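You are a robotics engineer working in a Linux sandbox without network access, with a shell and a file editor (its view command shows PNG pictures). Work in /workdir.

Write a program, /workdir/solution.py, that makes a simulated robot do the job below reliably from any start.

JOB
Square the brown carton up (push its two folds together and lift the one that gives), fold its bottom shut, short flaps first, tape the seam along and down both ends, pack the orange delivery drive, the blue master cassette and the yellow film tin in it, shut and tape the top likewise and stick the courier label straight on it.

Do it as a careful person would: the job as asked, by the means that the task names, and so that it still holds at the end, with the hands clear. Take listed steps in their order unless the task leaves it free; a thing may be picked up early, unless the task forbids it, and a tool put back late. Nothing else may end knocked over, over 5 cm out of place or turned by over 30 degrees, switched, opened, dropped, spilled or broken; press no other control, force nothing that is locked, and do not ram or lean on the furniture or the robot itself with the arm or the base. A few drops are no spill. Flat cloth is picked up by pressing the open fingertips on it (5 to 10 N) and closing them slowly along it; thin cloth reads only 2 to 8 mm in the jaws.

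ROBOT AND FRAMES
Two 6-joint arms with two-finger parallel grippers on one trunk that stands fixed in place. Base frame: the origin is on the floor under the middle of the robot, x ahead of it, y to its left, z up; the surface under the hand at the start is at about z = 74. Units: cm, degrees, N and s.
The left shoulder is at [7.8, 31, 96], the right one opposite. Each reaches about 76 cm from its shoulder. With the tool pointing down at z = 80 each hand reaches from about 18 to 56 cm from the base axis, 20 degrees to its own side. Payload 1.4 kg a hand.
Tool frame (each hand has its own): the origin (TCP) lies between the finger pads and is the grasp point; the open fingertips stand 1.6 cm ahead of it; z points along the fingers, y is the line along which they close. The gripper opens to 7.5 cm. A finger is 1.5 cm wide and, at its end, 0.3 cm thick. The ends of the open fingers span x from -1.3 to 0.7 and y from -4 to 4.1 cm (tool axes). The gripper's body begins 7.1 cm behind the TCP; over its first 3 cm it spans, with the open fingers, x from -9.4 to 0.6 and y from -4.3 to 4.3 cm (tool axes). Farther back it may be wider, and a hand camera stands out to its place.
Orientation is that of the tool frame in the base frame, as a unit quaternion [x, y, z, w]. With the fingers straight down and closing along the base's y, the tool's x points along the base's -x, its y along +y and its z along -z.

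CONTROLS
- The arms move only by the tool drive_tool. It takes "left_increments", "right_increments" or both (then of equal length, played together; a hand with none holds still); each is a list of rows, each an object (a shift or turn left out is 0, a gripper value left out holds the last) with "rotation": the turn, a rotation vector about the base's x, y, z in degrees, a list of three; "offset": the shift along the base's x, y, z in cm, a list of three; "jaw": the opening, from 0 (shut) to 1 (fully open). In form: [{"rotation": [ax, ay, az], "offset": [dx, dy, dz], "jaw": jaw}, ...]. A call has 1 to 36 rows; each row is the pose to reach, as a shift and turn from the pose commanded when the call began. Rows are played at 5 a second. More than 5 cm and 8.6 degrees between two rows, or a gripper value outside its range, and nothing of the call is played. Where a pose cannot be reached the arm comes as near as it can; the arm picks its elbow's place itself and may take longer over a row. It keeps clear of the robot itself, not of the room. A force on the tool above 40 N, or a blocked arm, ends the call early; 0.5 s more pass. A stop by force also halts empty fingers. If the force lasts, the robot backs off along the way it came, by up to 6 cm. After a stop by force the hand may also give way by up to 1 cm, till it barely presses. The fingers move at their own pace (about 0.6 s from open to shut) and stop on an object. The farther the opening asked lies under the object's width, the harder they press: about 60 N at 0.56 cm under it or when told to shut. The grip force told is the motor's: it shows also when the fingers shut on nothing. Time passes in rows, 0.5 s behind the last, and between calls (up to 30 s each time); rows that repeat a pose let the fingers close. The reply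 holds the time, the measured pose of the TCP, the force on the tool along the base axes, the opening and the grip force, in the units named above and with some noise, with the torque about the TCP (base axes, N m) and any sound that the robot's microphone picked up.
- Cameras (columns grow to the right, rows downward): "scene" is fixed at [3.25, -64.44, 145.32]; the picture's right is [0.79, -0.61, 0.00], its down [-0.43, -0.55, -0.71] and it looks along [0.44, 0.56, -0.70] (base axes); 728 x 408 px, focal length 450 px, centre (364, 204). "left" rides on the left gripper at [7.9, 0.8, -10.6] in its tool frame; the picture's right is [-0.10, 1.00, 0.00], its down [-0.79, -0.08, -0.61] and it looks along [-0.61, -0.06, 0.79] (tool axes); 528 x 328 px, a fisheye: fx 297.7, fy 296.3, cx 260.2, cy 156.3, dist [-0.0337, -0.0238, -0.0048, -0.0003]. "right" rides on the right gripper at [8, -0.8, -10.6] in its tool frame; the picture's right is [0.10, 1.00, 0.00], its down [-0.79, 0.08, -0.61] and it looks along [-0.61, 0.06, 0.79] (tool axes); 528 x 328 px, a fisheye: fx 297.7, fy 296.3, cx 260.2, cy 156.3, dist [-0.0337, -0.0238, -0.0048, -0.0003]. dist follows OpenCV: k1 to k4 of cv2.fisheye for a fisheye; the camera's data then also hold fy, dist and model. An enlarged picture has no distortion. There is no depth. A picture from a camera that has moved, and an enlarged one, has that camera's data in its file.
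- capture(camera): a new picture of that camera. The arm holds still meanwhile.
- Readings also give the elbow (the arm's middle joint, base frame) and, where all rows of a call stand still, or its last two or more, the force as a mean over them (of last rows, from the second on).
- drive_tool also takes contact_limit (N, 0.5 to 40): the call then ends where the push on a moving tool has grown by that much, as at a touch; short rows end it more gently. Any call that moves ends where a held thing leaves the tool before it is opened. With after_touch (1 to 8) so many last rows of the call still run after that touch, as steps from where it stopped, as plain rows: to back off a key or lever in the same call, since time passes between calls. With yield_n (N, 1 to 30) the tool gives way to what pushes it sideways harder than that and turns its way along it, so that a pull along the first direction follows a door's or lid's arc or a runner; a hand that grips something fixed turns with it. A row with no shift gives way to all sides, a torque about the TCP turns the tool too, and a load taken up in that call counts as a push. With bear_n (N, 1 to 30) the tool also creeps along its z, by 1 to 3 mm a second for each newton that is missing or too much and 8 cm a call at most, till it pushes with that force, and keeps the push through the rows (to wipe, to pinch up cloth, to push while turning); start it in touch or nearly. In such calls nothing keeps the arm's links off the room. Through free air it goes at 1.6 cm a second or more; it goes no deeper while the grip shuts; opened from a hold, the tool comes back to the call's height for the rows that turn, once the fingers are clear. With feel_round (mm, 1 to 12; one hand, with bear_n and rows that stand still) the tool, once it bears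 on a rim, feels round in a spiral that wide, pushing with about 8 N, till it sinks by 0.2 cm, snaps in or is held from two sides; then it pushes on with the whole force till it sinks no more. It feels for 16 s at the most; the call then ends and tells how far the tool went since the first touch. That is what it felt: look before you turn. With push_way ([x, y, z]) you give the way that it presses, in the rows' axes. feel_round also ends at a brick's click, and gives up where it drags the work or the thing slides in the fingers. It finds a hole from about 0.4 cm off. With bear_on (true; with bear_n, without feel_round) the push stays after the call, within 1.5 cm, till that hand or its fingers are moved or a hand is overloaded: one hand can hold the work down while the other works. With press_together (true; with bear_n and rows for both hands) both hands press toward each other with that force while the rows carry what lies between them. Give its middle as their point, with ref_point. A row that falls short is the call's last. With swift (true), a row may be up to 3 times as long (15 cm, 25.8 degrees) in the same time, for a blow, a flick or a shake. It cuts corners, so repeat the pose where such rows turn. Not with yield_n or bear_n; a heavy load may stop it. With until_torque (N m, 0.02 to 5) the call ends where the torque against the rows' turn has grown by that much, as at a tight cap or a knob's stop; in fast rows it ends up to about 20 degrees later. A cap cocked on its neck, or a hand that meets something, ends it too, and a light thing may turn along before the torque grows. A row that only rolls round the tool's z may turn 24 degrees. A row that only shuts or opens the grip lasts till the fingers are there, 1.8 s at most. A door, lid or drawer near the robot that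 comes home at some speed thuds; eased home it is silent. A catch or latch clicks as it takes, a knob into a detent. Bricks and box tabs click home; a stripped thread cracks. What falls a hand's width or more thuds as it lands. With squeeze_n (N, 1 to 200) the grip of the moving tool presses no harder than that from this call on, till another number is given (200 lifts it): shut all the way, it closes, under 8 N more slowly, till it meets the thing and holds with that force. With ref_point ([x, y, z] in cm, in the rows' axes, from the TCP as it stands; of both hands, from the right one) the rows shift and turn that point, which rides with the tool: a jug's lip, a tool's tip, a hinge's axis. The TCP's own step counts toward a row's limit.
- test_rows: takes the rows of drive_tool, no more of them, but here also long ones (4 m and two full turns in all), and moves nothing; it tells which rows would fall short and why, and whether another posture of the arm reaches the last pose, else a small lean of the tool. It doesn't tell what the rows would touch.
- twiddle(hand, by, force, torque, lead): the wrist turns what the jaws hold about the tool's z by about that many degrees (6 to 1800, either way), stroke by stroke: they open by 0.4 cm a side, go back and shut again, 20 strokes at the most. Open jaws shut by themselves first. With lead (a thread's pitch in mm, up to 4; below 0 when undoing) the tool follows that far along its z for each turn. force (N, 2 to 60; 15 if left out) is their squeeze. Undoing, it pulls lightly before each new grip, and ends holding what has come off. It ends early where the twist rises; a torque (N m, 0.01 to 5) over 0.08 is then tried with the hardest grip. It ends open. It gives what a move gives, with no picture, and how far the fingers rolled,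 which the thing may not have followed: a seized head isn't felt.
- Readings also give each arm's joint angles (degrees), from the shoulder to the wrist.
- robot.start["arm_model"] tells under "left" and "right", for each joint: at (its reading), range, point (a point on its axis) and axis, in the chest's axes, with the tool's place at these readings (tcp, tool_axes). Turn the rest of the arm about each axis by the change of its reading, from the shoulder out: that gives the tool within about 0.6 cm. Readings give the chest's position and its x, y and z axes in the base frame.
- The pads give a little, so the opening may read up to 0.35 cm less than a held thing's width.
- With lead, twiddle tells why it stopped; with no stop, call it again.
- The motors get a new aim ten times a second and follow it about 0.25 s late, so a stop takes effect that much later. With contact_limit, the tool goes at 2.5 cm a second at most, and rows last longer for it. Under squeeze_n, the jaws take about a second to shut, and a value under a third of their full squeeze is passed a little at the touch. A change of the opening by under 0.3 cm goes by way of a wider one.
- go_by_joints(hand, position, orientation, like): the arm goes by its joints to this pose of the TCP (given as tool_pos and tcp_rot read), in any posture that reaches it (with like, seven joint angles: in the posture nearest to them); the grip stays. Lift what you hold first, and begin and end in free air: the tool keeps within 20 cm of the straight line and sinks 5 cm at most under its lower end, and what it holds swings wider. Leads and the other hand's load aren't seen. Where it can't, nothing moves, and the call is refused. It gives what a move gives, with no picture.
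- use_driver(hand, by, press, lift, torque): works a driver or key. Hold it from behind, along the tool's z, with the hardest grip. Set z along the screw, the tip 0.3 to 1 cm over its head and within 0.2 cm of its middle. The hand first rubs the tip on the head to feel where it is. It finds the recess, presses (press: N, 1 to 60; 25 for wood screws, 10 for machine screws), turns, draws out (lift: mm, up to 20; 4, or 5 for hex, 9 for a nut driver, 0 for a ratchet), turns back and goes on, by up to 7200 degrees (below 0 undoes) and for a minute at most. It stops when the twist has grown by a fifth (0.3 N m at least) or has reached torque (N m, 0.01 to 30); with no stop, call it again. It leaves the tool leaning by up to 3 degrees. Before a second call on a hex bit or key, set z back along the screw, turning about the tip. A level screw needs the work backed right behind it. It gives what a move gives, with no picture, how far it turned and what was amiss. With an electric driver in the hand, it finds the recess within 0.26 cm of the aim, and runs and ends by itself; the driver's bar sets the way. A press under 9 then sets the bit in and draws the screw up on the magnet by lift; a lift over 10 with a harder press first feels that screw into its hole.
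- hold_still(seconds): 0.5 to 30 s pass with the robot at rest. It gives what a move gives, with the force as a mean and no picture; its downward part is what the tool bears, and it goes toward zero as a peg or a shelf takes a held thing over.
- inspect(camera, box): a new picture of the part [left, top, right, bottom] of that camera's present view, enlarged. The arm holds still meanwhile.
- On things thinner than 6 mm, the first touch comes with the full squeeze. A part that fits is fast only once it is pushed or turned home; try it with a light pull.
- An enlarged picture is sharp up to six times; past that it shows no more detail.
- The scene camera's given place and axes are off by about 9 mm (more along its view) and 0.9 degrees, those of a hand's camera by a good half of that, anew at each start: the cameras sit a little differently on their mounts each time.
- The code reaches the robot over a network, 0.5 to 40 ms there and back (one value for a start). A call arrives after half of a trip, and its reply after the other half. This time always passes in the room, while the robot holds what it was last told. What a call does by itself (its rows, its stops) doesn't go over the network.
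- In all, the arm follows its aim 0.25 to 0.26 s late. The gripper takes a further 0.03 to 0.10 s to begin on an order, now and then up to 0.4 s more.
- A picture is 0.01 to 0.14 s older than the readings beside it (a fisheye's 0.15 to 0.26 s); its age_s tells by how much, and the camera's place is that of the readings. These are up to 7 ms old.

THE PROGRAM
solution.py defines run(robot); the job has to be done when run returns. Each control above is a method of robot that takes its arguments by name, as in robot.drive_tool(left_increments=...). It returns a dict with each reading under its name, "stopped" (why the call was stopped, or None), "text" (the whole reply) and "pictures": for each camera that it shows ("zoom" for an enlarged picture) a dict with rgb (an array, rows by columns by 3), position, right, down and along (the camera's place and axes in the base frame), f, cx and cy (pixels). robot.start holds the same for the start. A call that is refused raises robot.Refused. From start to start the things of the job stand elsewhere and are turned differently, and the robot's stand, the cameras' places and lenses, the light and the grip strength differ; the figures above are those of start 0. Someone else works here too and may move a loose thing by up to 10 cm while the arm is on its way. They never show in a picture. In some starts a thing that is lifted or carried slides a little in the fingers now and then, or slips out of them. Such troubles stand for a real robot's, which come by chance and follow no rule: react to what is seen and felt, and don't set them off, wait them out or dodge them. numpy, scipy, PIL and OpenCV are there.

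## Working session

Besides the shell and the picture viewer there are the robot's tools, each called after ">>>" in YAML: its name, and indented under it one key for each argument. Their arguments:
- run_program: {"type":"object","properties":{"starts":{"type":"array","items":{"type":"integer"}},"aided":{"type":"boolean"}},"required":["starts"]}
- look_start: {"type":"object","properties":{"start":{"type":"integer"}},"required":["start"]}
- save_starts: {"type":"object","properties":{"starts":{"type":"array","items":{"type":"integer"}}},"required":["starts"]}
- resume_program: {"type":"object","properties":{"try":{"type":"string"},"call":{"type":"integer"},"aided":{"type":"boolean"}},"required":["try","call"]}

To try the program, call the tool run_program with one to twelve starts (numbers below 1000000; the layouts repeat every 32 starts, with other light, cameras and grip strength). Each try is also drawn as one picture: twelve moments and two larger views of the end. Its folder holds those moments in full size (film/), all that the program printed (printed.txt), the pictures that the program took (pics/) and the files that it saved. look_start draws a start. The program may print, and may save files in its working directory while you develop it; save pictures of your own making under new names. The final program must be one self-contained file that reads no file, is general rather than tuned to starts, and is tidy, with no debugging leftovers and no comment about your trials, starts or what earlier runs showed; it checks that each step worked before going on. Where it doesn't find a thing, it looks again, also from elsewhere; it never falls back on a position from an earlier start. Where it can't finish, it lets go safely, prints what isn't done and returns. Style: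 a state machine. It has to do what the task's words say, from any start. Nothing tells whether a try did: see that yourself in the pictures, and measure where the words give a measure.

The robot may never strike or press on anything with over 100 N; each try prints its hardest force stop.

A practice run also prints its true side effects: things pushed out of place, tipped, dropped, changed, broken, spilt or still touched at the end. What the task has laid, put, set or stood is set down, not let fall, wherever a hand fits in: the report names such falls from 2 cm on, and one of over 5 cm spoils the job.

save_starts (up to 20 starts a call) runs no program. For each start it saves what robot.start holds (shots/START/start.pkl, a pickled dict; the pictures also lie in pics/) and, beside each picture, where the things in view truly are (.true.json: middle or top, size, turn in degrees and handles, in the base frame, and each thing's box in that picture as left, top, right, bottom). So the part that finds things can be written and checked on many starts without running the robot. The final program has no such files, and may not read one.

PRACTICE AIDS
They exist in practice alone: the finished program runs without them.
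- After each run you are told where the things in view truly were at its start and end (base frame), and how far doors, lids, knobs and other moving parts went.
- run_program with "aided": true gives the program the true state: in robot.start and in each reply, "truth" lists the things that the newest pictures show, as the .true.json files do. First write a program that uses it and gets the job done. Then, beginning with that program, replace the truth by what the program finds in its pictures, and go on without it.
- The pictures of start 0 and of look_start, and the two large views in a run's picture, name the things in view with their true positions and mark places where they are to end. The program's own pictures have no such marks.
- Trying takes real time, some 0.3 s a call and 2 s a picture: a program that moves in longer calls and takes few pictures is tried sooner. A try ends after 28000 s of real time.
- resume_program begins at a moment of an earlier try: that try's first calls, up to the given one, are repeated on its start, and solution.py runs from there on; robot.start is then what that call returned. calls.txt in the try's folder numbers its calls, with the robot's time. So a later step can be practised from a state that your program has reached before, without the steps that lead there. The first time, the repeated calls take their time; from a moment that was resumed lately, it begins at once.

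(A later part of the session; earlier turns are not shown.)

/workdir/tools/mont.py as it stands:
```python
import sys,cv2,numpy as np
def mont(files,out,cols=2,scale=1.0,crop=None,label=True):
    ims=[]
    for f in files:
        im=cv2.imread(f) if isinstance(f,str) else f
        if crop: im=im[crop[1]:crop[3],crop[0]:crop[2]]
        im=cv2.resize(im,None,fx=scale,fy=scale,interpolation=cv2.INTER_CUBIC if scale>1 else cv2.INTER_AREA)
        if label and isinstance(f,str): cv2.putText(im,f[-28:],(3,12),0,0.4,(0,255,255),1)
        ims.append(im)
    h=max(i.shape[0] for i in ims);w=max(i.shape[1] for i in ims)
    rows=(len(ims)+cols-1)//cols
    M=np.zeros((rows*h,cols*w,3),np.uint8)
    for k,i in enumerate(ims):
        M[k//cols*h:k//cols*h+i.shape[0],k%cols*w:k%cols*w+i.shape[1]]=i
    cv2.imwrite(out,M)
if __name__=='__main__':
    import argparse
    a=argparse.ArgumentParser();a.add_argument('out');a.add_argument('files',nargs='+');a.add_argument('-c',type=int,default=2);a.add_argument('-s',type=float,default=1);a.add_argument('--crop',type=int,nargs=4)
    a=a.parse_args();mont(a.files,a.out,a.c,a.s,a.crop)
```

```bash
cd /workdir && cat src/a_core.py src/b_camera.py src/z_dev.py
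```

```text
import math

import cv2
import numpy as np
from scipy.optimize import least_squares
from scipy.spatial.transform import Rotation

X, Y, Z = np.eye(3)
HANDS = ("left", "right")
DOWN = np.diag([-1.0, 1.0, -1.0])


def vec(*values):
    return np.array(values, float)


def unit(v):
    v = np.asarray(v, float)
    return v / np.linalg.norm(v)


def turn(axis, degrees):
    """Rotation matrix about an axis."""
    return cv2.Rodrigues(unit(axis) * math.radians(degrees))[0]


def from_rotvec(degrees):
    return cv2.Rodrigues(np.radians(np.asarray(degrees, float)))[0]


def to_rotvec(matrix):
    return Rotation.from_matrix(matrix).as_rotvec(degrees=True)


def wrap(degrees, period=360.0):
    return (degrees + period / 2) % period - period / 2


def heading(v):
    return math.degrees(math.atan2(v[1], v[0]))


class Pose:
    """A rigid frame: origin p and axes R (as columns)."""

    def __init__(self, p=(0, 0, 0), R=np.eye(3)):
        self.p = np.array(p, float)
        self.R = np.array(R, float)

    def __matmul__(self, other):
        if isinstance(other, Pose):
            return Pose(self.p + self.R @ other.p, self.R @ other.R)
        return np.asarray(other, float) @ self.R.T + self.p

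    def inv(self):
        return Pose(-self.R.T @ self.p, self.R.T)

    def shifted(self, offset):
        return Pose(self.p + offset, self.R)

    def turned(self, R, about):
        return Pose(about + R @ (self.p - about), R @ self.R)

    def toward(self, other, share):
        spin = from_rotvec(share * to_rotvec(other.R @ self.R.T))
        return Pose(self.p + share * (other.p - self.p), spin @ self.R)

    def gap(self, other):
        """Distance and angle to another pose."""
        return np.linalg.norm(other.p - self.p), np.linalg.norm(to_rotvec(other.R @ self.R.T))


def placing(local, at, R):
    """The pose with axes R whose point `local` lies at `at`."""
    return Pose(np.asarray(at, float) - R @ np.asarray(local, float), R)


class ArmModel:
    """Kinematics of one arm in the base frame."""

    USED = [0, 1, 3, 4, 5, 6]
    STIFFNESS = np.radians([8000.0, 8000.0, 8000.0, 1000.0, 1000.0, 1000.0])  # N cm per degree

    def __init__(self, model, chest):
        self.at = np.array(model["at"], float)[self.USED]
        self.low, self.high = np.array(model["range"], float)[self.USED].T
        self.points = chest @ np.array(model["point"], float)[self.USED]
        self.axes = np.array([chest.R @ unit(model["axis"][k]) for k in self.USED])
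        axes = Rotation.from_matrix(np.array(model["tool_axes"]).T).as_matrix()
        self.tool = chest @ Pose(model["tcp"], axes)

    def chain(self, joints):
        """Tool pose, and each joint's point and axis."""
        R, p = np.eye(3), np.zeros(3)
        points, axes = np.empty((6, 3)), np.empty((6, 3))
        for k, angle in enumerate(np.radians(joints - self.at)):
            points[k], axes[k] = R @ self.points[k] + p, R @ self.axes[k]
            R = R @ cv2.Rodrigues(self.axes[k] * angle)[0]
            p = points[k] - R @ self.points[k]
        return Pose(p, R) @ self.tool, points, axes

    def solve(self, goal, seed, margin=2.0):
        """Joint angles for a pose, place before turn, and the degrees (1 mm as one) that they miss it by."""
        low, high = self.low + margin, self.high - margin
        joints = np.clip(seed, low, high)
        for _ in range(30):
            pose, points, axes = self.chain(joints)
            spin = cv2.Rodrigues(goal.R @ pose.R.T)[0].ravel()
            error = np.concatenate([goal.p - pose.p, 3.0 * spin])
            J = np.vstack([np.cross(axes, pose.p - points).T, 3.0 * axes.T])
            push = J.T @ error
            for _ in range(2):
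                step = np.degrees(np.linalg.solve(J.T @ J + (0.05 + error @ error) * np.eye(6), push))
                held = ((joints <= low) & (step < 0)) | ((joints >= high) & (step > 0))
                if not held.any():
                    break
                J[:, held], push[held] = 0.0, 0.0
            if np.abs(step).max() < 0.02:
                break
            joints = np.clip(joints + step * min(1.0, 25.0 / np.abs(step).max()), low, high)
        return joints, 10 * np.linalg.norm(error[:3]) + math.degrees(np.linalg.norm(spin))

    def room(self, joints):
        """Degrees left to the nearest joint limit."""
        return min((joints - self.low).min(), (self.high - joints).min())


class Arms:
    """Both arms: keeps the last readings and the poses last commanded, and plays paths."""

    def __init__(self, robot):
        self.robot = robot
        self.reading = robot.start
        chest = Pose(robot.start["chest position"], np.array(robot.start["chest axes"]).T)
        self.model = {h: ArmModel(robot.start["arm_model"][h], chest) for h in HANDS}
        self.aim = {h: self.pose(h) for h in HANDS}

    def pose(self, hand):
        axes = Rotation.from_quat(self.reading[hand + "_tcp_rot"]).as_matrix()
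        return Pose(self.reading[hand + "_tool_pos"], axes)

    def joints(self, hand):
        return np.array(self.reading[hand + "_joint angles"], float)[ArmModel.USED]

    def force(self, hand):
        return np.array(self.reading.get(hand + "_mean force", self.reading[hand + "_force"]), float)

    def width(self, hand):
        return self.reading[hand + "_width"]

    def pushing(self, hand, pose, force, point=(0, 0, 0)):
        """The aim at which the soft arm rests at `pose` while its tool point exerts `force`."""
        model = self.model[hand]
        joints, _ = model.solve(pose, self.joints(hand), 4.0)
        rest, points, axes = model.chain(joints)
        torques = np.cross(axes, rest @ point - points) @ np.asarray(force, float)
        return model.chain(joints + torques / model.STIFFNESS)[0]

    def felt(self, hand, point=(0, 0, 0)):
        """The force on a tool point, from how far the joints have given way."""
        model, joints = self.model[hand], self.joints(hand)
        pose, points, axes = model.chain(joints)
        given = joints - model.solve(self.aim[hand] @ self.pose(hand).inv() @ pose, joints, 0.0)[0]
        levers = np.cross(axes, pose @ point - points) / model.STIFFNESS[:, None]
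        return np.linalg.lstsq(levers, given, rcond=None)[0]

    def within_reach(self, hand, poses):
        """The poses, each leaned as far as the joint limits demand."""
        model, joints, reached = self.model[hand], self.joints(hand), []
        for pose in poses:
            joints, miss = model.solve(pose, joints, 3.0)
            reached.append(pose if miss < 0.3 else model.chain(joints)[0])
        return reached

    def play(self, rows, jaws=None, **options):
        """Play rows of poses, {hand: [Pose]}; returns why the arms stopped early, or None."""
        jaws = jaws or {}
        rows = {hand: self.within_reach(hand, poses) for hand, poses in rows.items()}
        count = len(next(iter(rows.values())))
        size = math.ceil(count / math.ceil(count / 36))
        for first in range(0, count, size):
            call = {}
            for hand, poses in rows.items():
                begin = self.aim[hand]
                call[hand + "_increments"] = [
                    {"offset": (pose.p - begin.p).tolist(),
                     "rotation": to_rotvec(pose.R @ begin.R.T).tolist(),
                     **({"jaw": float(jaws[hand])} if hand in jaws else {})}
                    for pose in poses[first:first + size]]
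            self.reading = self.robot.drive_tool(**call, **options)
            stopped = self.reading["stopped"]
            for hand, poses in rows.items():
                lost = stopped or hand + " hand out of reach" in self.reading["text"]
                self.aim[hand] = self.pose(hand) if lost else poses[first:first + size][-1]
            if stopped:
                return stopped
        return None

    def move(self, left=None, right=None, speed=15.0, spin=38.0, jaws=None, dwell=0, **options):
        """Go straight through waypoints (a pose or a list for each hand) at cm/s and degrees/s."""
        paths = {hand: [self.aim[hand]] + (path if isinstance(path, list) else [path])
                 for hand, path in zip(HANDS, (left, right)) if path is not None}
        legs = max(len(path) for path in paths.values())
        paths = {hand: path + path[-1:] * (legs - len(path)) for hand, path in paths.items()}
        clock = [0.0]
        for k in range(1, legs):
            gaps = np.array([path[k - 1].gap(path[k]) for path in paths.values()])
            clock.append(clock[-1] + max((gaps / (speed, spin)).max(), 1e-3))
        count = math.ceil(5 * clock[-1])
        places = np.interp(np.arange(1, count + 1) / count * clock[-1], clock, np.arange(legs))
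        rows = {hand: [] for hand in paths}
        for place in list(places) + [legs - 1] * dwell:
            k = min(int(place), legs - 2)
            for hand, path in paths.items():
                rows[hand].append(path[k].toward(path[k + 1], place - k))
        return self.play(rows, jaws, **options)

    def grip(self, rows=1, options=None, **jaws):
        """Set the jaws (0 shut to 1 open) with the arms at rest."""
        return self.play({hand: [self.aim[hand]] * rows for hand in jaws}, jaws, **(options or {}))
class View:
    """A picture with its camera."""

    def __init__(self, picture):
        self.rgb = np.ascontiguousarray(picture["rgb"])
        axes = np.array([picture["right"], picture["down"], picture["along"]], float).T
        self.pose = Pose(picture["position"], Rotation.from_matrix(axes).as_matrix())
        self.focal = vec(picture["f"], picture.get("fy", picture["f"]))
        self.centre = vec(picture["cx"], picture["cy"]) - 0.5
        self.dist = np.array(picture["dist"], float) if picture.get("model") == "fisheye" else None

    def _bent(self, angle):
        return angle * np.polyval([*self.dist[::-1], 1.0], angle ** 2)

    def project(self, points, pose=None):
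        """Pixels of base-frame points."""
        local = (pose or self.pose).inv() @ points
        if self.dist is None:
            return local[..., :2] / np.maximum(local[..., 2:], 1e-3) * self.focal + self.centre
        radius = np.maximum(np.linalg.norm(local[..., :2], axis=-1, keepdims=True), 1e-9)
        angle = np.minimum(np.arctan2(radius, local[..., 2:]), 1.35)
        return local[..., :2] / radius * self._bent(angle) * self.focal + self.centre

    def rays(self, pixels):
        flat = (np.asarray(pixels, float) - self.centre) / self.focal
        if self.dist is not None:
            radius = np.maximum(np.linalg.norm(flat, axis=-1, keepdims=True), 1e-9)
            angles = np.linspace(0, 1.35, 300)
            flat = flat / radius * np.tan(np.interp(radius, self._bent(angles), angles))
        return np.concatenate([flat, np.ones_like(flat[..., :1])], -1) @ self.pose.R.T

    def on_level(self, pixels, height):
        """Where the pixels' rays meet a level plane."""
        rays = self.rays(pixels)
        return self.pose.p + rays * (height - self.pose.p[2]) / np.minimum(rays[..., 2:], -1e-3)

    def sample(self, points, image=None):
        """The picture's colours at a grid of base-frame points; black outside it."""
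        pixels = self.project(points).astype(np.float32)
        return cv2.remap(self.rgb if image is None else image, pixels, None, cv2.INTER_LINEAR)

# ---------------- development only ----------------
import pickle, os, time, glob
np.set_printoptions(precision=2, suppress=True, linewidth=200)
_LOG = None
def log(*a):
    global _LOG
    if _LOG is None: _LOG = open('log.txt', 'a')
    print(*a, file=_LOG, flush=True)

class Spy:
    """Wraps robot: numbers calls, keeps truth, saves everything."""
    def __init__(self, robot, resume=None):
        self._r = robot; self.Refused = robot.Refused; self.start = dict(robot.start); self.n = 0
        self.T = {}; self.rec = []; self.saved = None
        if resume:
            d = glob.glob('/workdir/runs/%03d_*' % resume[0])[0]; self.n = resume[1]
            self.rec = [r for r in pickle.load(open(d + '/rec.pkl', 'rb')) if r['n'] <= self.n]
            if 'arm_model' not in self.start: self.start['arm_model'] = self.rec[0]['reply']['arm_model']
            for r in self.rec:
                self._truth(r['reply'])
            for r in self.rec[::-1]:
                if 'left_tool_pos' in r['reply']:
                    for k, v in r['reply'].items(): self.start.setdefault(k, v)
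                    break
            self.saved = self.rec[-1].get('state')
        else:
            self.rec.append(dict(n=0, name='start', args={}, reply=self._strip(self.start)))
        self._truth(self.start)
    def _strip(self, r):
        r = dict(r); r['pictures'] = {c: {k: v for k, v in p.items() if k != 'rgb'} for c, p in r.get('pictures', {}).items()}
        return r
    def _truth(self, r):
        self.fresh = set()
        for t in r.get('truth', []) or []:
            n = t['name'].replace('brown carton ', '').replace('brown ', ''); self.T[n] = t; self.fresh.add(n)
    def __getattr__(self, name):
        f = getattr(self._r, name)
        def call(**k):
            try: r = f(**k)
            except self.Refused as e:
                self.n += 1; log('REFUSED', name, e); raise
            self.n += 1; self._truth(r)
            self.rec.append(dict(n=self.n, name=name, args=k, reply=self._strip(r)))
            for c, p in r.get('pictures', {}).items():
                os.makedirs('my', exist_ok=True); cv2.imwrite('my/%03d_%s.png' % (self.n, k.get('camera', c)), p['rgb'][:, :, ::-1])
            if r.get('stopped'): log('  #%d stopped: %s' % (self.n, r['stopped']))
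            for line in r['text'].split('\n'):
                if not line.startswith(('t:', 'left_', 'right_', 'chest', 'taken', 'stops so far')) and 'joints allow' not in line and 'times; it' not in line and line != r.get('stopped'): log('  #%d' % self.n, line[:200])
            return r
        return call
    def mark(self, state):
        self.rec[-1]['state'] = state
    def save(self):
        pickle.dump(self.rec, open('rec.pkl', 'wb'))
    def carton(self):
        T = self.T
        def a(n): return ('%d' % T[n]['now'] + ('' if n in self.fresh else '?')) if n in T else '-'
        if 'left wall' not in T: return ''
        try: B, th = true_box(T, self.fresh)
        except Exception: return 'box?'
        return ('box %s y%.0f r%.0f p%.0f th%.0f bot %s top %s' % (','.join('%.1f' % x for x in B.p), heading(B.R[:, 0]) - 90, math.degrees(math.asin(B.R[2, 0])), math.degrees(math.atan2(B.R[2, 1], B.R[2, 2])), th,
            '/'.join(a(w + ' bottom flap') for w in ('left', 'right', 'front', 'back')), '/'.join(a(w + ' top flap') for w in ('left', 'right', 'front', 'back')))).replace('/0?', '/0').replace(' 0?', ' 0').replace(' bot 0/0/0/0', '').replace(' top 0/0/0/0', '')

POINT={h:vec(-0.3,0,1.6) for h in HANDS}
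def show(A, tag='', hands=HANDS, box=True):
    s = A.robot
    s.mark({'aim': {h: (A.aim[h].p, A.aim[h].R) for h in HANDS}})
    t = '#%d t%.0f %s ' % (s.n, A.reading['t'], tag)
    for h in hands:
        P = A.pose(h); t += '%s %s r%.0f F%s w%.1f| ' % (h[0].upper(), ','.join('%.1f' % x for x in P @ POINT[h]), P.gap(A.aim[h])[1], ','.join('%d' % round(x) for x in A.felt(h, POINT[h])), A.width(h))
    log(t, s.carton() if box else '')

def begin(robot, resume=None):
    s = Spy(robot, resume); A = Arms(s)
    if s.saved: A.aim = {h: Pose(*s.saved['aim'][h]) for h in HANDS}
    elif resume: log('no saved aim')
    return s, A

def proj(p,P):
    d=P-p['position']; z=d@p['along']; return p['cx']+p['f']*(d@p['right'])/z, p['cy']+p['f']*(d@p['down'])/z
def snap(s,c,cm=22):
    sc=s.rec[0]['reply']['pictures']['scene']; c=np.array(c,float)
    w=min(203,cm*sc['f']/((c-sc['position'])@sc['along']))
    u,v=proj(sc,c); u=min(max(u,w*1.78),728-w*1.78); v=min(max(v,w),408-w)
    return s.inspect(camera='scene',box=[int(u-w*1.78),int(v-w),int(u+w*1.78),int(v+w)])

def true_box(T, names=None):
    """Carton frame from truth: x to left wall, y front->back, z to top; origin at centre. Returns pose, shear angle."""
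    names = names if names is not None else T
    th = next((T[w]['now'] if w != 'back wall' else 180 - T[w]['now'] for w in ('left wall', 'right wall', 'back wall') if w in names), T['left wall']['now'])
    d = vec(-math.cos(math.radians(th)), math.sin(math.radians(th)), 0); n = vec(d[1], -d[0], 0)
    mid = {'front': -6.5 * d - .175 * Y, 'back': 6.5 * d + .175 * Y, 'left': 10 * X + .175 * n, 'right': -10 * X - .175 * n}
    a, b = [], []
    for k, m in mid.items():
        w = 'carton' if k == 'front' else k + ' wall'
        if w in names: a.append(m); b.append(T[w]['centre'])
        for e, sg in (('top', 1), ('bottom', -1)):
            f = '%s %s flap' % (k, e)
            if f in names: a.append(m + sg * (4.8 if k in ('front', 'back') else 4.45) * Z); b.append(T[f]['pivot'])
    a, b = np.array(a), np.array(b)
    R = Rotation.align_vectors(b - b.mean(0), a - a.mean(0))[0].as_matrix()
    return Pose(b.mean(0) - R @ a.mean(0), R), th
```

```bash
cd /workdir && cat tools/replica.py tools/rrun.py tools/build.py tools/lib.py tools/last.sh; cat tools/layouts.json; for f in exp/*.py; do echo "## $f"; cat $f; done
```

```text
"""My own rough MuJoCo stand-in for the robot, built from measurements. SI inside."""
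exec(open('/workdir/tools/lib.py').read())
import mujoco
def S(v): return ' '.join('%.6g'%x for x in np.ravel(v))
def Q(R): return S(Rotation.from_matrix(R).as_quat(scalar_first=True))
def box(c,h,extra=''): return '<geom type="box" pos="%s" size="%s" %s/>'%(S(np.array(c)/100),S(np.array(h)/100),extra)
def cyl(a,b,r,extra='',t='cylinder'): return '<geom type="%s" fromto="%s" size="%g" %s/>'%(t,S(np.r_[a,b]/100),r/100,extra)
LAY=json.load(open('/workdir/tools/layouts.json'))
class Replica:
    class Refused(Exception): pass
    def __init__(s,start,seed=0,err=1.0,**P):
        rng=s.rng=np.random.default_rng(seed*100+start); U=lambda a,b:(a+b)/2+min(err,1)*rng.uniform(-1,1)*(b-a)/2
        s.P=P=dict(dict(mu=U(0.9,1.4),tor=U(0.002,0.006),fr=U(0.7,1.6),crease=U(0.85,1.2),mass=0.07,mut=U(0.4,0.55)),**P)
        d,T=load_start(start); lay=LAY[str(start)]; s.T0=T
        s.M={h:ArmModel(d['arm_model'][h],Pose(d['chest position'])) for h in HANDS}
        meshes='';body='';act='';eq='';ex=''
        for sg,nm in((1,'p'),(-1,'n')):
            th=lambda z:0.3+(1.6-z)*0.2
            for k,prof in enumerate(([(0.3,1.6),(-1.0,1.6),(-4.6,-3.7),(0.8,-3.7)],[(0.8,-3.7),(-4.6,-3.7),(-10,-6),(-10,-7.1),(1.0,-7.1)])):
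                meshes+='<mesh name="f%s%d" vertex="%s"/>'%(nm,k,S(np.array([(x,sg*y,z) for x,z in prof for y in(0,th(z))])/100))
        for h in HANDS:
            M=s.M[h]; p=M.points; bit=2 if h=='left' else 4; cc='contype="%d" conaffinity="%d" rgba=".35 .35 .4 1" '%(bit,7-bit); n=lambda t:cc+'name="%s_%s"'%(h,t)
            links=['',cyl(p[1],p[2],3.3,n('upper'),'capsule'),cyl(p[2]+6*unit(np.cross(p[3]-p[2],M.axes[2])),p[3],3.0,n('fore'),'capsule'),
                   cyl(p[3]-3*M.axes[3],p[3]+3*M.axes[3],3.2,n('j4'))+cyl(p[4]-0.5*unit(p[4]-p[5]-((p[4]-p[5])@M.axes[5])*M.axes[5]),p[4]+4.5*unit(p[4]-p[5]-((p[4]-p[5])@M.axes[5])*M.axes[5]),2.9,n('j5')),'','']
            for k in range(6):
                kp,kv,fl=(80,5,0.55) if k<3 else (10,0.9,0.05)
                body+='<body gravcomp="1"><inertial pos="%s" mass="%g" diaginertia=".001 .001 .001"/><joint name="%s%d" pos="%s" axis="%s" armature="%g" damping="%g" frictionloss="%g" range="%s"/>%s'%(S((p[k]+p[min(k+1,5)])/200),1 if k<3 else .4,h,k,S(p[k]/100),S(M.axes[k]),.03 if k<3 else .003,kv,fl*P['fr'],S(np.radians([M.low[k]-2-M.at[k],M.high[k]+2-M.at[k]])),links[k])
                act+='<position name="%s%d" joint="%s%d" kp="%g"/>'%(h,k,h,k,kp)
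            E=Pose(err*rng.normal(0,0.2,3),from_rotvec(err*rng.normal(0,2.0,3))); s.__dict__['E'+h]=E; W=M.tool@E
            body+='<body name="%s_tool" gravcomp="1" pos="%s" quat="%s"><inertial pos="-.04 0 -.1" mass=".4" diaginertia=".001 .001 .001"/>'%(h,S(W.p/100),Q(W.R))+box((-4.4,0,-8.4),(5,4.3,1.3),n('body'))+cyl((-4.4,0,-9),(-4.4,0,-20),2.9,n('motor'))+cyl((-2,0,-12.5),(8,0,-11.6),.5,n('stalk'),'capsule')+box((8.8,.8 if h=='left' else -.8,-11.6),(1.3,1.3,1.3),n('cam')+' euler="0 -.66 0"')
            for sg,nm in((1,'p'),(-1,'n')):
                body+='<body gravcomp="1"><inertial pos="0 0 -.04" mass=".08" diaginertia="1e-4 1e-4 1e-4"/><joint name="%sf%s" type="slide" axis="0 %d 0" range="0 .0375" armature="2" damping="150"/>'%(h,nm,sg)+''.join('<geom type="mesh" mesh="f%s%d" %s priority="1" condim="4" friction="%g %g 0.0001"/>'%(nm,k,n('finger'+nm+str(k)),P['mu'],P['tor']) for k in(0,1))+'</body>'
                act+='<position name="%sf%s" joint="%sf%s" kp="20000" forcerange="-60 60"/>'%(h,nm,h,nm)
            eq+='<joint joint1="%sfp" joint2="%sfn"/>'%(h,h)
            body+='</body>'*7
        c=lay['carton']; Rz=turn(Z,c[2]+90); R=Rz@np.array([Y,Z,X]).T
        den='density="%g" rgba=".8 .55 .3 1" friction="%g"'%(P['mass']/(2*33*22.5*.35e-6),P['mut']); s.cre=[]
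        def hinge(n,ax,l,rg=''):
            Mf=0.0028*l*P['crease']; s.cre.append((n,Mf)); return '<joint name="%s" axis="%s" stiffness="%g" damping="0.002" armature="2e-5" %s/>'%(n,ax,Mf/math.radians(9),rg)
        def wall(n,l):   # wall along local -x from its hinge, outside is -y
            hz=4.8 if l==20 else 4.45; t=box((-l/2,-.175,0),(l/2,.175,hz),den+' name="%s wall"'%n)
            for e,sg in(('top',1),('bottom',-1)):
                f='%s %s flap'%(n,e); t+='<body name="%s" pos="%s">'%(f,S(vec(-l/2,-.175,sg*hz)/100))+hinge(f,'%d 0 0'%-sg,l)+box((0,0,sg*3.32),(l/2-P.get('slot',.25),.175,3.32),den.replace('.55 .3','.62 .35' if sg>0 else '.45 .3')+' name="%s"'%f)+'</body>'
            return t
        body+='<body name="carton" pos="%s" quat="%s"><freejoint name="carton"/>'%(S(vec(c[0],c[1],74.36)/100+R@X*.1),Q(R))+wall('front',20)
        body+='<body>'+hinge('left wall','0 0 -1',18,'range=".035 3.1"')+'<body pos="-.13 0 0" euler="0 0 3.14159265">'+wall('left',13)+'</body><body pos="-.13 0 0">'+hinge('back wall','0 0 1',9)+'<body pos="-.2 0 0" euler="0 0 3.14159265">'+wall('back',20)+'</body></body></body>'
        body+='<body pos="-.2 0 0">'+hinge('right wall','0 0 -1',9)+wall('right',13)+'</body></body>'
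        eq+='<joint joint1="left wall" joint2="right wall" solimp=".999 .9999 .001"/><joint joint1="left wall" joint2="back wall" solimp=".999 .9999 .001"/>'
        s.items=[n for n in T if n.split()[0] in('orange','blue') or 'tin' in n.split()]
        for n in s.items:
            t=T[n]; hh=np.array(t['size'])/2; e='name="%s" mass=".08" rgba=".2 .4 1 1" friction=".5"'%n
            body+='<body name="%s" pos="%s" quat="%s"><freejoint/>'%(n,S(np.array(t['centre'])/100),Q(turn(Z,t['yaw'])))+(cyl((0,0,-hh[2]),(0,0,hh[2]),hh[0],e) if 'tin' in n else box((0,0,0),hh,e))+'</body>'
        g=lay['gun']; e=lambda n,m:'name="gun_%s" mass="%g" rgba="1 .2 .2 1" friction=".5"'%(n,m)
        body+='<body name="red tape gun" pos="%s" quat="%s"><freejoint/>'%(S(vec(g[0],g[1],76.9)/100),Q(turn(Z,g[2])))+box((-9.35,-1.7,0),(6,1,1.6),e('handle',.08))+cyl((3.4,.85,-2.4),(3.4,.85,2.5),5.4,e('roll',.2))+cyl((14.1,-5,-2.5),(14.1,-5,2.5),1.25,e('roller',.02).replace('friction=".5"','friction=".1" priority="2"'))+box((3.5,-1.2,-2.8),(7.5,2.6,.1),e('plate',.05))+box((12,-3.8,-2.8),(2,1.3,.1),e('nose',.01))+box((-5,-1.2,-2.8),(1,2.6,.1),e('heel',.01))+box((12.7,-2.6,0),(.2,.1,2.5),e('blade',.005))+'</body>'
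        f=lay['feeder'];l=lay['leaflet'];tx,ty=lay['table']
        world=box((tx+45,ty+80,72),(45,80,2),'name="table" rgba=".7 .7 .7 1" friction="%g"'%P['mut'])+box((-1,0,86.5),(13,40,2.5),'name="stand" contype="0" conaffinity="7" rgba=".2 .2 .2 1"')
        world+=box((f[0],f[1],77.7),(6,5.9,3.75),'name="feeder" rgba=".2 .2 .2 1" euler="0 0 %g"'%math.radians(f[2]))
        L=Pose((l[0],l[1],87.2),turn(Z,l[2]+90)); world+=box(L@vec(0,0,0),(.2,21,16.2),'name="leaflet" rgba="1 1 .9 1" quat="%s"'%Q(L.R@turn(Y,35)))
        xml='<mujoco><compiler angle="radian"/><option timestep="0.002" integrator="implicitfast" cone="elliptic" impratio="10"><flag multiccd="enable"/></option><default><geom solref=".004 1" solimp=".98 .999 .0005"/><equality solref=".004 1"/></default><asset>%s</asset><worldbody>%s</worldbody><equality>%s</equality><actuator>%s</actuator></mujoco>'%(meshes,world+body,eq,act)
        s.m=m=mujoco.MjModel.from_xml_string(xml); s.d=mujoco.MjData(m)
        s.ci=np.array([m.joint(n).qposadr[0] for n,_ in s.cre])
        for w in('left','back','right'): s.d.joint(w+' wall').qpos=0.035; m.qpos_spring[m.joint(w+' wall').qposadr[0]]=0.035
        s.qi={h:[m.joint(h+str(k)).qposadr[0] for k in range(6)] for h in HANDS}; s.ai={h:[m.actuator(h+str(k)).id for k in range(6)] for h in HANDS}
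        s.cmd={h:s.M[h].tool for h in HANDS}; s.q={h:s.M[h].at.copy() for h in HANDS}; s.jaw={h:1. for h in HANDS}; s.jc=dict(s.jaw)
        for h in HANDS:
            for n in'pn': s.d.joint(h+'f'+n).qpos=.0375
        s.hits={}; s.frames=[]; s.n=0; s.names=[m.geom(i).name for i in range(m.ngeom)]
        s._run(0.1,s.q); s.start=dict(s._reply(),arm_model=d['arm_model'],pictures=d['pictures'])
    def _run(s,dt,q1):
        n=max(1,int(round(dt/0.02))); q0=dict(s.q); m,d=s.m,s.d
        for i in range(n):
            for h in HANDS:
                d.ctrl[s.ai[h]]=np.radians(q0[h]+(q1.get(h,q0[h])-q0[h])*(i+1)/n-s.M[h].at)
                s.jc[h]+=np.clip(s.jaw[h]-(0.1 if s.jaw[h]==0 else 0)-s.jc[h],-.033,.033); d.ctrl[s.ai[h][5]+1:s.ai[h][5]+3]=s.jc[h]*.0375
            for _ in range(5):
                mujoco.mj_step(m,d,2); th=d.qpos[s.ci]; y=math.radians(9); k=9/50
                m.qpos_spring[s.ci]=np.clip(m.qpos_spring[s.ci],(th-y)/(1+k),(th+y)/(1+k))
        s.q.update(q1); f=np.zeros(6)
        for i,(a,b) in enumerate(d.contact.geom[:d.ncon]):
            a,b=sorted((s.names[a],s.names[b])); arm=[x for x in(a,b) if x.startswith(('left_','right_'))]; ab=a+'|'+b
            if any('finger' not in x for x in arm) or len(arm)==2 or any(k in ab for k in('leaflet','feeder','stand')) or ('table' not in ab and 'handle' not in ab and ('gun' in ab or a in s.items or b in s.items)):
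                mujoco.mj_contactForce(m,d,i,f); key=ab.replace('fingerp','finger').replace('fingern','finger')
                if f[0]>0.05: s.hits[key]=max(s.hits.get(key,0),f[0])
    def _joints(s,h): return np.degrees(s.d.qpos[s.qi[h]])+s.M[h].at
    def _force(s,h):
        q=s._joints(h); P,pts,ax=s.M[h].chain(q); J=np.vstack([np.cross(ax,P.p-pts).T/100,ax.T])
        return np.linalg.solve(J@J.T+1e-5*np.eye(6),J@s.d.qfrc_constraint[[s.m.joint(h+str(k)).dofadr[0] for k in range(6)]])
    def _reply(s,stopped=None,text=''):
        d=s.d; r={'stopped':stopped,'t':d.time,'pictures':{},'chest position':[0,0,96],'chest axes':np.eye(3).tolist()}
        for h in HANDS:
            q=s._joints(h); P=s.M[h].chain(q)[0]; F=s._force(h)
            r.update({h+'_tool_pos':P.p.tolist(),h+'_tcp_rot':Rotation.from_matrix(P.R).as_quat().tolist(),h+'_force':F[:3].tolist(),h+'_wrist_torque':F[3:].tolist(),h+'_width':200*d.joint(h+'fp').qpos[0],h+'_joint angles':np.insert(q,2,0).tolist()})
        T=[]
        for n,_ in s.cre:
            a=math.degrees(d.joint(n).qpos[0]); T.append(dict(name=n,centre=d.geom(n).xpos*100,pivot=d.joint(n).xanchor*100,now=180-a if n=='back wall' else a))
        R=d.geom('front wall').xmat.reshape(3,3); T.append(dict(name='carton',centre=d.geom('front wall').xpos*100,yaw=heading(-R[:,0])))
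        for n in s.items+['red tape gun']:
            R=d.body(n).xmat.reshape(3,3); T.append(dict(name=n,centre=d.body(n).xpos*100,yaw=heading(R[:,0]),tilt=math.degrees(math.acos(min(1,R[2,2]))),R=R.copy(),handles=[d.body(n).xpos*100+R@vec(-9.35,-1.7,0)]))
        T.append(s.T0['courier label']); r['truth']=T
        if s.hits: text+='\nHIT '+', '.join('%s %.1f'%kv for kv in s.hits.items()); s.hits={}
        r['text']='t: '+text; return r
    def drive_tool(s,left_increments=None,right_increments=None,contact_limit=None,squeeze_n=None,**k):
        rows={h:r for h,r in zip(HANDS,(left_increments,right_increments)) if r}; c0=dict(s.cmd); n=len(next(iter(rows.values()))); text=''
        P={h:[c0[h]]+[Pose(c0[h].p+r['offset'],from_rotvec(r['rotation'])@c0[h].R) for r in rows[h]] for h in rows}
        for h in rows:
            if squeeze_n: s.m.actuator_forcerange[s.ai[h][5]+1:s.ai[h][5]+3,0]=-min(60,squeeze_n)
            for a,b in zip(P[h],P[h][1:]):
                if a.gap(b)[0]>5 or a.gap(b)[1]>8.6 or n>36: raise s.Refused('row too long %s'%(a.gap(b),))
        for i in range(n):
            q={}
            for h in rows:
                q[h],miss=s.M[h].solve(P[h][i+1],s.q[h],2.0); s.cmd[h]=P[h][i+1]; s.jaw[h]=rows[h][i].get('jaw',s.jaw[h])
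                if miss>3 and h not in text: text+='\n%s hand out of reach row %d %s'%(h,i,q[h].round())
            s._run(max(0.2,max(np.abs(q[h]-s.q[h]).max() for h in q)/90),q)
            for h in rows:
                if np.linalg.norm(s._force(h)[:3])>40:
                    for g in HANDS: s.q[g]=s._joints(g); s.cmd[g]=s.M[g].chain(s.q[g])[0]
                    s._run(0.5,{}); return s._reply('force stop '+h,text)
        s._run(0.5,{}); return s._reply(None,text)
    def hold_still(s,seconds): s._run(seconds,{}); return s._reply()
    def view(s,at,az=-130,el=30,w=360,h=280,span=30):
        at=np.array(at,float); b=turn(Z,az)@turn(Y,-el)@X; r=unit(np.cross(Z,b)); up=np.cross(b,r); eye=at+120*b
        xs,ys=np.meshgrid(np.linspace(-1,1,w),np.linspace(1,-1,h)*h/w); v=(-b+(xs[...,None]*r+ys[...,None]*up)*span/120).reshape(-1,3); v/=np.linalg.norm(v,axis=1)[:,None]
        gid=np.zeros(len(v),np.int32); dist=np.zeros(len(v)); nrm=np.zeros(len(v)*3)
        for i,nm in enumerate(s.names): s.m.geom_group[i]=1 if nm.endswith(('upper','fore','stand')) else 0
        mujoco.mj_multiRay(s.m,s.d,eye/100,v.ravel(),np.array([1,0,0,0,0,0],np.uint8),1,-1,gid,dist,nrm,len(v),10.)
        sh=0.45+0.55*np.abs(nrm.reshape(-1,3)@unit(b+0.6*Z+.4*r)); im=(s.m.geom_rgba[gid,:3]*sh[:,None]*255*(gid>=0)[:,None]).reshape(h,w,3).astype(np.uint8)
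        g=gid.reshape(h,w); im[1:,1:][(g[1:,1:]!=g[:-1,1:])|(g[1:,1:]!=g[1:,:-1])]//=2
        s.frames.append(im[:,:,::-1].copy())
# rrun.py exp.py start[:seed[:err]] ... [-q] [k=v]
import sys; exec(open('/workdir/tools/replica.py').read())
os.chdir('/workdir/tmp'); quiet='-q' in sys.argv; PAR={a.split('=')[0]:float(a.split('=')[1]) for a in sys.argv if '=' in a}
OUT=[]
def log(*a): OUT.append(' '.join(str(x) for x in a))
def snap(s,c,cm=22,az=-150,el=25):
    if not quiet: s._r.view(c,az,el,span=cm*1.2)
RESUME=None; REPLICA=True
exec(compile(open('/workdir/'+sys.argv[1]).read(),sys.argv[1],'exec'))
def one(a):
    OUT.clear(); v=a.split(':'); R=Replica(int(v[0]),int(v[1]) if len(v)>1 else 0,float(v[2]) if len(v)>2 else float(len(v)>1),**PAR)
    s,A=begin(R)
    try: main(s,A)
    except Exception as e:
        import traceback; log('!',traceback.format_exc()[-500:] if not quiet else repr(e))
    if R.frames: mont(R.frames,'/workdir/tmp/a.png',cols=min(4,len(R.frames)))
    return '\n'.join(['== %s %s'%(a,' '.join('%s %.3g'%kv for kv in R.P.items()))]+OUT) if not quiet else a+' '+' ; '.join(l.strip() for l in OUT if l.startswith('!') or 'stopped' in l or ('-h' in sys.argv and 'HIT' in l))
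import multiprocessing as mp
with mp.Pool(2) as p:
    for o in p.imap(one,[a for a in sys.argv[2:] if a[0].isdigit()]): print(o,flush=True)
import sys,glob
# build.py exp/file.py [run call]
src=''.join(open(f).read()+'\n\n' for f in sorted(glob.glob('/workdir/src/*.py')))
res=(int(sys.argv[2]),int(sys.argv[3])) if len(sys.argv)>3 else None
src+='\nRESUME=%r\n'%(res,)+open(sys.argv[1]).read()+'''

def run(robot):
    s, A = begin(robot, RESUME)
    try: main(s, A)
    except Exception:
        import traceback; log(traceback.format_exc())
    finally: s.save()
'''
open('/workdir/solution.py','w').write(src); compile(src,'solution.py','exec')
import glob as _g
for _f in sorted(_g.glob('/workdir/src/*.py')): exec(compile(open(_f).read(),_f,'exec'))
import json
def load_start(n):
    d=pickle.load(open(f'/workdir/shots/{n}/start.pkl','rb')); T={}
    for c in ['scene','left','right']:
        for t in json.load(open(f'/workdir/shots/{n}/pics/000_{c}.true.json'))['things']: T[t['name'].replace('brown carton ','').replace('brown ','')]=t
    return d,T
def rundir(n): return glob.glob('/workdir/runs/%03d_*'%n)[0]
def load_rec(n): return {r['n']:r for r in pickle.load(open(rundir(n)+'/rec.pkl','rb'))}
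def load_pic(n,k,rec=None):
    r=(rec or load_rec(n))[k]; p=dict(next(iter(r['reply']['pictures'].values())))
    p['rgb']=cv2.imread(glob.glob(rundir(n)+'/my/%03d_*.png'%k)[0])[:,:,::-1].copy(); return p
def truth_of(r): return {t['name'].replace('brown carton ','').replace('brown ',''):t for t in r['reply'].get('truth',[])}
_d,_=load_start(0)
MODEL={h:ArmModel(_d['arm_model'][h],Pose(_d['chest position'])) for h in HANDS}
def ortho(V,frame,xr,yr,ppc,grid=1):
    xs=np.arange(xr[0],xr[1],1/ppc); ys=np.arange(yr[0],yr[1],1/ppc)
    g=np.stack([*np.meshgrid(xs,ys),np.zeros((len(ys),len(xs)))],-1)
    im=V.sample(frame@g)[:,:,::-1].copy(); ov=im.copy()
    if grid:
        for x in range(int(math.ceil(xr[0]/grid))*grid,int(xr[1])+1,grid):
            k=int((x-xr[0])*ppc); cv2.line(ov,(k,0),(k,9999),(0,255,0),1); cv2.putText(im,str(x),(k,10),0,.33,(255,255,0))
        for y in range(int(math.ceil(yr[0]/grid))*grid,int(yr[1])+1,grid):
            k=int((y-yr[0])*ppc); cv2.line(ov,(0,k),(9999,k),(0,255,0),1); cv2.putText(im,str(y),(0,k),0,.33,(255,255,0))
    return cv2.addWeighted(im,.8,ov,.2,0)
import sys; sys.path.insert(0,'/workdir/tools')
from mont import mont
def tool_of(y,h): return Pose(y[h+'_tool_pos'],Rotation.from_quat(y[h+'_tcp_rot']).as_matrix())
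#!/bin/bash
# last.sh [cols] [scale]: log of the newest run, montage of its pictures
cd /workdir; d=$(ls -d runs/* | tail -1); date +%H:%M; echo $d; cat $d/log.txt
ls $d/my/*.png >/dev/null 2>&1 && python3 tools/mont.py tmp/a.png $d/my/*.png -c ${1:-2} -s ${2:-1}
true
{"0": {"carton": [39.50010266294887, -16.163159914622227, -121.0], "feeder": [61.37540230041636, 12.497831166763014, -97.0]}, "1": {"carton": [37.992354272097984, -11.944794428244233, -103.0], "feeder": [61.37540230041636, 11.197831166763013, -97.0]}, "2": {"carton": [39.368693836893556, -20.98814875769838, -83.0], "feeder": [60.73936970537729, 8.829669684742598, -79.0]}, "3": {"carton": [37.67699196054675, -13.760980454275854, -84.0], "feeder": [62.00197589671079, 20.398342255478905, -76.0]}, "4": {"carton": [45.98976901109126, -0.9070228102746737, -86.0], "feeder": [71.59798972916302, 21.615168339118252, -88.0]}, "5": {"carton": [52.094244045969205, -6.419811016220364, -93.0], "feeder": [64.8676128742199, 22.497308815549587, -57.0]}, "6": {"carton": [47.08401773198533, -2.8339458804598356, -85.0], "feeder": [65.36602035278725, 25.353375215596046, -116.0]}, "7": {"carton": [38.52283417048019, -2.7986022194185116, -79.0], "feeder": [62.591961365857415, 22.430196363355613, -86.0]}, "8": {"carton": [50.76612038450025, -12.14107073965495, -113.0], "feeder": [79.53766601639305, 13.710587275985397, -113.0]}, "9": {"carton": [49.197441473480204, -4.346577886150504, -92.0], "feeder": [64.53549718315607, 19.38598957640176, -53.0]}, "10": {"carton": [42.54670900730082, -16.06351539803219, -70.0], "feeder": [59.397989729163015, 7.4848316608817465, -92.0]}, "11": {"carton": [41.55688847041409, -15.387039989430587, -105.0], "feeder": [65.32794666229262, 15.121199111965579, -50.0]}}## exp/e1.py
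def proj(p,P):
    d=P-p['position']; z=d@p['along']; return p['cx']+p['f']*(d@p['right'])/z, p['cy']+p['f']*(d@p['down'])/z
def main(s,A):
    sc=s.start['pictures']['scene']
    def snap(c,w=130):
        u,v=proj(sc,c); u=min(max(u,w*1.78),728-w*1.78); v=min(max(v,w),408-w)
        s.inspect(camera='scene',box=[int(u-w*1.78),int(v-w),int(u+w*1.78),int(v+w)])
    # gun from above
    A.move(right=Pose([38,-36,88],DOWN)); show(A,'gun',['right'],0); s.capture(camera='right'); s.inspect(camera='right',box=[120,0,400,280])
    A.move(right=Pose([50,-36,84],turn(Y,15)@DOWN)); show(A,'gun',['right'],0); s.inspect(camera='right',box=[160,0,360,200])
    A.move(right=Pose([56,-40,85],turn(Z,90)@DOWN)); show(A,'gun',['right'],0); s.inspect(camera='right',box=[160,0,360,200])
    A.move(right=Pose([42,-18,86],turn(Z,90)@DOWN))
    for yaw,j in ((90,1),(40,1),(-5,1),(-50,0),(-95,0)):
        A.move(right=Pose([42,-15,80],turn(Z,yaw)@DOWN),jaws={'right':j}); show(A,str(yaw),['right'],0); snap(A.pose('right')@vec(-2,0,-7),90)
## exp/e2.py
TIP=vec(-0.3,0,1.6)
def main(s,A):
    c=s.T['carton']; F=vec(*c['centre'][:2],74); yaw=c['yaw']+90
    Rz=turn(Z,yaw); w=Rz@X; u=-Rz@Y
    def L(a,z,t=10,f=0,fz=0): return A.pushing('left',placing(TIP,F+a*u+z*Z,Rz@turn(X,-t)@turn(Y,-10)@DOWN),f*u+fz*Z,TIP)
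    def R(a,z,t=0,f=0,fz=0): return A.pushing('right',placing(TIP,F+a*u+z*Z,Rz@turn(X,t)@turn(Y,-10)@DOWN),-f*u+fz*Z,TIP)
    A.move(left=L(-12,1,30),right=R(25,1,15)); A.move(left=L(-12,0.1,30),right=R(25,0.1,15),speed=3); show(A,'low')
    A.move(left=L(-10.4,0.15,30,1),right=R(23.6,0.15,15,1),speed=3); show(A,'touch')
    for f in (4,8):
        A.move(left=L(-10.4,0.1,30,f,-2),right=R(23.6,0.2,15,f),speed=3); show(A,'push%d'%f)
    for th,f in ((8,8),(16,6),(30,3),(45,2),(60,1.5),(75,1),(90,1),(105,1),(120,1)):
        t=math.radians(th); r=13.3 if th<50 else 13.3-(th-45)/45*2 if th<90 else 11.3
        A.move(left=L(-10.4,0.1,min(58,30+th*0.3),f,-2),right=R(10.3+r*math.cos(t),r*math.sin(t)-(0.3 if th<50 else 0),15,f),speed=5); show(A,'th%d'%th)
        if th in (16,60,120): snap(s,F+5*u+8*Z)
    for th in (105,90,75,60):
        t=math.radians(th); r=11.3
        A.move(right=R(10.5+r*math.cos(t),r*math.sin(t),40),speed=5); show(A,'back%d'%th,[])
    snap(s,F+5*u+8*Z)
## exp/e3.py
TIP=vec(-0.3,0,1.6)
def main(s,A):
    c=s.T['carton']; F=vec(*c['centre'][:2],74); yaw=c['yaw']+90
    Rz=turn(Z,yaw); w=Rz@X; u=-Rz@Y
    a=F-10*u+0.3*Z
    def E(ang): return u*math.cos(math.radians(ang))+Z*math.sin(math.radians(ang))
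    def L(p,t,f=(0,0,0)): return A.pushing('left',placing(TIP,p,Rz@turn(X,-t)@turn(Y,-10)@DOWN),f,TIP)
    def R(p,t,f=(0,0,0)): return A.pushing('right',placing(TIP,p,Rz@turn(X,t)@turn(Y,-10)@DOWN),f,TIP)
    B,th=true_box(s.T); log(B.inv()@(A.pose('right')@TIP),B.inv()@(A.pose('left')@TIP))
    def C(th): return a+20*u+12.3*E(th)+0.6*E(th-90)
    A.move(left=L(a-0.4*u+0.9*Z,56,2*u),right=R(C(105)+0.5*Z,0,-2.5*E(35)),speed=6); show(A,'up')
    a=a+12*u+3*w
    A.move(left=L(a-0.4*u+0.9*Z,56,2*u),right=R(C(105)+0.5*Z,0,-2.5*E(35)),speed=6); show(A,'shift')
    A.move(left=L(a-0.4*u+0.4*Z,60,2*u),right=R(C(122),5,-4*E(50)),speed=6); show(A,'122'); snap(s,a+10*u+6*Z)
    A.move(left=[L(a-4*u+1*Z,60)],right=R(C(130),5,-4*E(70)),speed=6); show(A,'130')
    A.move(left=[L(a-10*u+4*Z,56),L(a-17*u+8*Z,50)]); show(A,'left away',['right'])
    for th in (150,170):
        A.move(right=R(C(th),0,-4*E(75)),speed=6); show(A,'%d'%th,['right'])
    snap(s,a+10*u+6*Z)
    for th in (150,130,110,90):
        A.move(right=R(C(th)+0.3*Z,0),speed=6); show(A,'%d'%th,['right'])
    A.move(right=R(C(80)+4*Z,0),speed=6); show(A,'off',[])
    for k in (2,5):
        A.reading=s.hold_still(seconds=k); show(A,'wait',[])
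## exp/e4.py
TIP=vec(-0.3,0,1.6)
def main(s,A):
    c=s.T['carton']; F=vec(*c['centre'][:2],74); yaw=c['yaw']+90
    Rz=turn(Z,yaw); w=Rz@X; u=-Rz@Y
    a=F-10*u-2.8*w
    def E(ang): return u*math.cos(math.radians(ang))+Z*math.sin(math.radians(ang))
    def H(h,p,b,phi=12,f=(0,0,0),y=0):
        sg=1 if h=='left' else -1; pt=TIP+sg*y*Y; POINT[h]=pt
        return A.pushing(h,placing(pt,p,Rz@turn(Y,-phi)@turn(X,-sg*b)@DOWN),f,pt)
    L=lambda *x,**k:H('left',*x,**k); R=lambda *x,**k:H('right',*x,**k)
    A.move(left=L(a-2*u+Z,30),right=R(a+35*u+Z,15))
    A.move(left=L(a-2*u+0.25*Z,30),right=R(a+35*u+0.15*Z,15),speed=3)
    A.move(left=L(a-0.4*u+0.25*Z,30,f=4*u-Z),right=R(a+33.5*u+0.2*Z,15,f=-5*u),speed=3); show(A,'push')
    K=(5,15,25,33)
    A.move(left=[L(a-0.5*u+0.1*Z,30+k*0.6,f=4*u-3*Z) for k in K],right=[R(a+33.6*E(k)+0.1*Z,15-0.7*k,f=-6*E(k)) for k in K],speed=8); show(A,'lifted')
    A.move(right=R(a+21*E(36)+0.1*Z,-8,f=-4*E(36)),speed=4); show(A,'popped')
    l=A.pose('left')@TIP; r=A.pose('right')@TIP; e=unit(r-l)
    A.move(left=L(l+0.2*Z,50,f=2*e),right=R(r,30,f=-2*e),speed=5); show(A,'tilt')
    B,th=true_box(s.T,s.fresh); log(B.inv()@(A.pose('left')@TIP),B.inv()@(A.pose('right')@TIP))
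    l=A.pose('left')@TIP; l=l+2.2*Z-0.2*u
    A.move(left=L(l,50,f=2*u,y=-1.5),jaws={'left':0.4},speed=5); show(A,'walk')
    A.move(left=L(l,40,f=2*u),jaws={'left':0},speed=5); show(A,'walked')
    B,th=true_box(s.T,s.fresh); log(B.inv()@(A.pose('left')@TIP),B.inv()@(A.pose('right')@TIP))
    l=A.pose('left')@TIP; r=A.pose('right')@TIP; m=(l+r)/2; half=unit(r-l); hz=(r-l)[2]/2
    def hold(m,ang,phi,b=40,f=2.0,y=0):
        d=turn(-u,ang)@(10.6*u+hz*Z); e=unit(d)
        return dict(left=L(m-d,b,phi,f*e+0.3*Z,y),right=R(m+d,b,phi,-f*e+0.3*Z,y))
    def rep(t):
        show(A,t); B,th=true_box(s.T,s.fresh); log('   ',B.inv()@(A.pose('left')@POINT['left']),B.inv()@(A.pose('right')@POINT['right']))
    A.move(**hold(m,0,35),speed=6); rep('ready')
    end=m+5*u+8*w; end[2]=74+14.3
    for ang,phi,z in ((25,35,11.8),(50,35,15),(70,15,16.3),(90,-3,16.3)):
        p=m+(end-m)*ang/90; p[2]=74+z
        A.move(**hold(p,ang,phi),speed=6); rep('ang%d'%ang)
    snap(s,end)
    A.move(**hold(end,90,-3),speed=4); rep('down')
    A.move(**hold(end,90,15),speed=4); rep('phi')
    for o in (1.5,3,4.5): A.move(**hold(end,90,15,y=o/2),jaws={'left':o/7.5,'right':o/7.5},speed=4)
    rep('open'); snap(s,end)
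    A.move(**hold(end,90,15,b=18,y=2.25,f=1),speed=4); rep('fold'); snap(s,end)
```

View /workdir/start0/pics/000_scene.png

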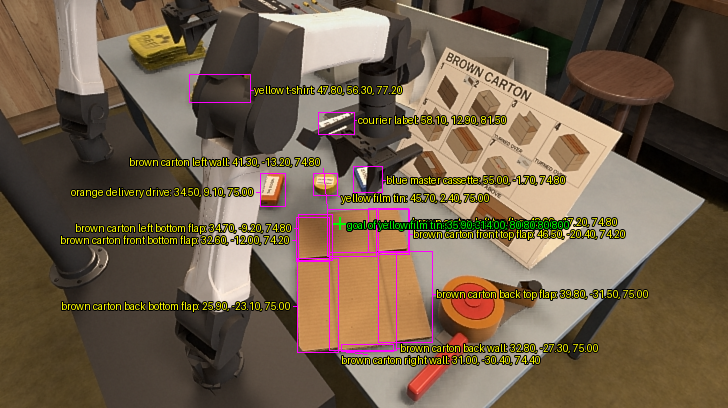

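```bash
cd /workdir && ls runs/*/my runs/002_start7/pics runs/003_start7/pics | head -80; python3 -c "
import json
d=json.load(open('shots/7/pics/000_scene.true.json'))
for k,v in d.items():
    if k!='things': print(k,v)
for t in d['things']:
    if 'flap' in t['name'] and 'left bottom' not in t['name']: continue
    print(t)
"
```

```text
runs/002_start7/pics:
000_left.json
000_left.png
000_right.json
000_right.png
000_scene.json
000_scene.png
001_zoom.json
001_zoom.png
002_zoom.json
002_zoom.png
003_zoom.json
003_zoom.png
004_zoom.json
004_zoom.png
005_zoom.json
005_zoom.png
006_zoom.json
006_zoom.png
007_zoom.json
007_zoom.png
008_zoom.json
008_zoom.png
009_zoom.json
009_zoom.png
010_zoom.json
010_zoom.png
011_zoom.json
011_zoom.png

runs/003_start7/pics:
000_left.json
000_left.png
000_right.json
000_right.png
000_scene.json
000_scene.png
004_right.json
004_right.png
005_zoom.json
005_zoom.png

runs/004_start7/my:
002_right.png
003_right.png
005_right.png
007_right.png
010_scene.png
012_scene.png
014_scene.png
016_scene.png
018_scene.png

runs/005_start7/my:
010_scene.png
014_scene.png
019_scene.png
024_scene.png

runs/006_start7/my:
010_scene.png
014_scene.png
019_scene.png
024_scene.png

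runs/007_start7/my:
017_scene.png
025_scene.png
028_scene.png

runs/008_start7/my:
013_scene.png
018_scene.png

runs/009_start7/my:
019_scene.png
024_scene.png

runs/010_start7/my:
020_scene.png
time_s 0.0
{'name': 'brown carton', 'centre': [38.5, -2.8, 74.2], 'size': [20.0, 9.6, 0.4], 'yaw': -79.0, 'tilt': 0, 'foot_top_z': [74.0, 74.3]}
{'name': 'orange delivery drive', 'centre': [51.6, 28.0, 75.0], 'size': [9.5, 5.5, 2.0], 'yaw': -88.0, 'tilt': 0, 'foot_top_z': [74.0, 76.0], 'box': [260, 93, 298, 118]}
{'name': 'brown carton inside', 'top': [34.4, -3.6, 80.8], 'size': [18.8, 11.8], 'yaw': -79.0}
{'name': 'blue master cassette', 'centre': [37.4, 24.3, 74.8], 'size': [7.5, 5.2, 1.7], 'yaw': -139.0, 'tilt': 0, 'foot_top_z': [74.0, 75.7], 'box': [190, 130, 212, 150]}
{'name': 'yellow film tin', 'centre': [60.0, 6.1, 75.0], 'size': [5.6, 5.6, 2.1], 'yaw': -176.0, 'tilt': 0, 'foot_top_z': [74.0, 76.1], 'box': [344, 143, 375, 170]}
{'name': 'courier label', 'centre': [59.3, 22.2, 81.5], 'size': [5.6, 10.0, 0.0], 'yaw': -86.0, 'tilt': 0, 'foot_top_z': [81.4, 81.6], 'box': [293, 71, 351, 98]}
{'name': 'brown carton left bottom flap', 'centre': [30.2, -0.8, 74.8], 'handles': [[28.2, -3.3, 74.9]], 'moves': 'turns', 'axis': [0.19, -0.98, 0.03], 'pivot': [33.5, -0.1, 74.8], 'now': 0.0, 'shut_open': [90.0, 0.0], 'box': [172, 200, 243, 263]}
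{'name': 'brown carton back wall', 'centre': [40.9, -15.5, 75.0], 'moves': 'turns', 'axis': [-0.98, -0.19, 0.0], 'pivot': [42.8, -25.3, 74.8], 'now': 178.0, 'shut_open': [90.0, 0.0], 'box': [241, 220, 370, 338]}
{'name': 'brown carton left wall', 'centre': [37.8, 0.7, 74.8], 'moves': 'turns', 'axis': [-0.98, -0.19, 0.0], 'pivot': [39.1, -5.7, 74.8], 'now': 2.0, 'shut_open': [90.0, 0.0], 'box': [209, 180, 294, 244]}
{'name': 'brown carton right wall', 'centre': [41.6, -19.0, 74.4], 'moves': 'turns', 'axis': [-0.98, -0.19, 0.0], 'pivot': [40.4, -12.6, 74.3], 'now': 2.0, 'shut_open': [90.0, 0.0], 'box': [313, 305, 368, 338]}
```

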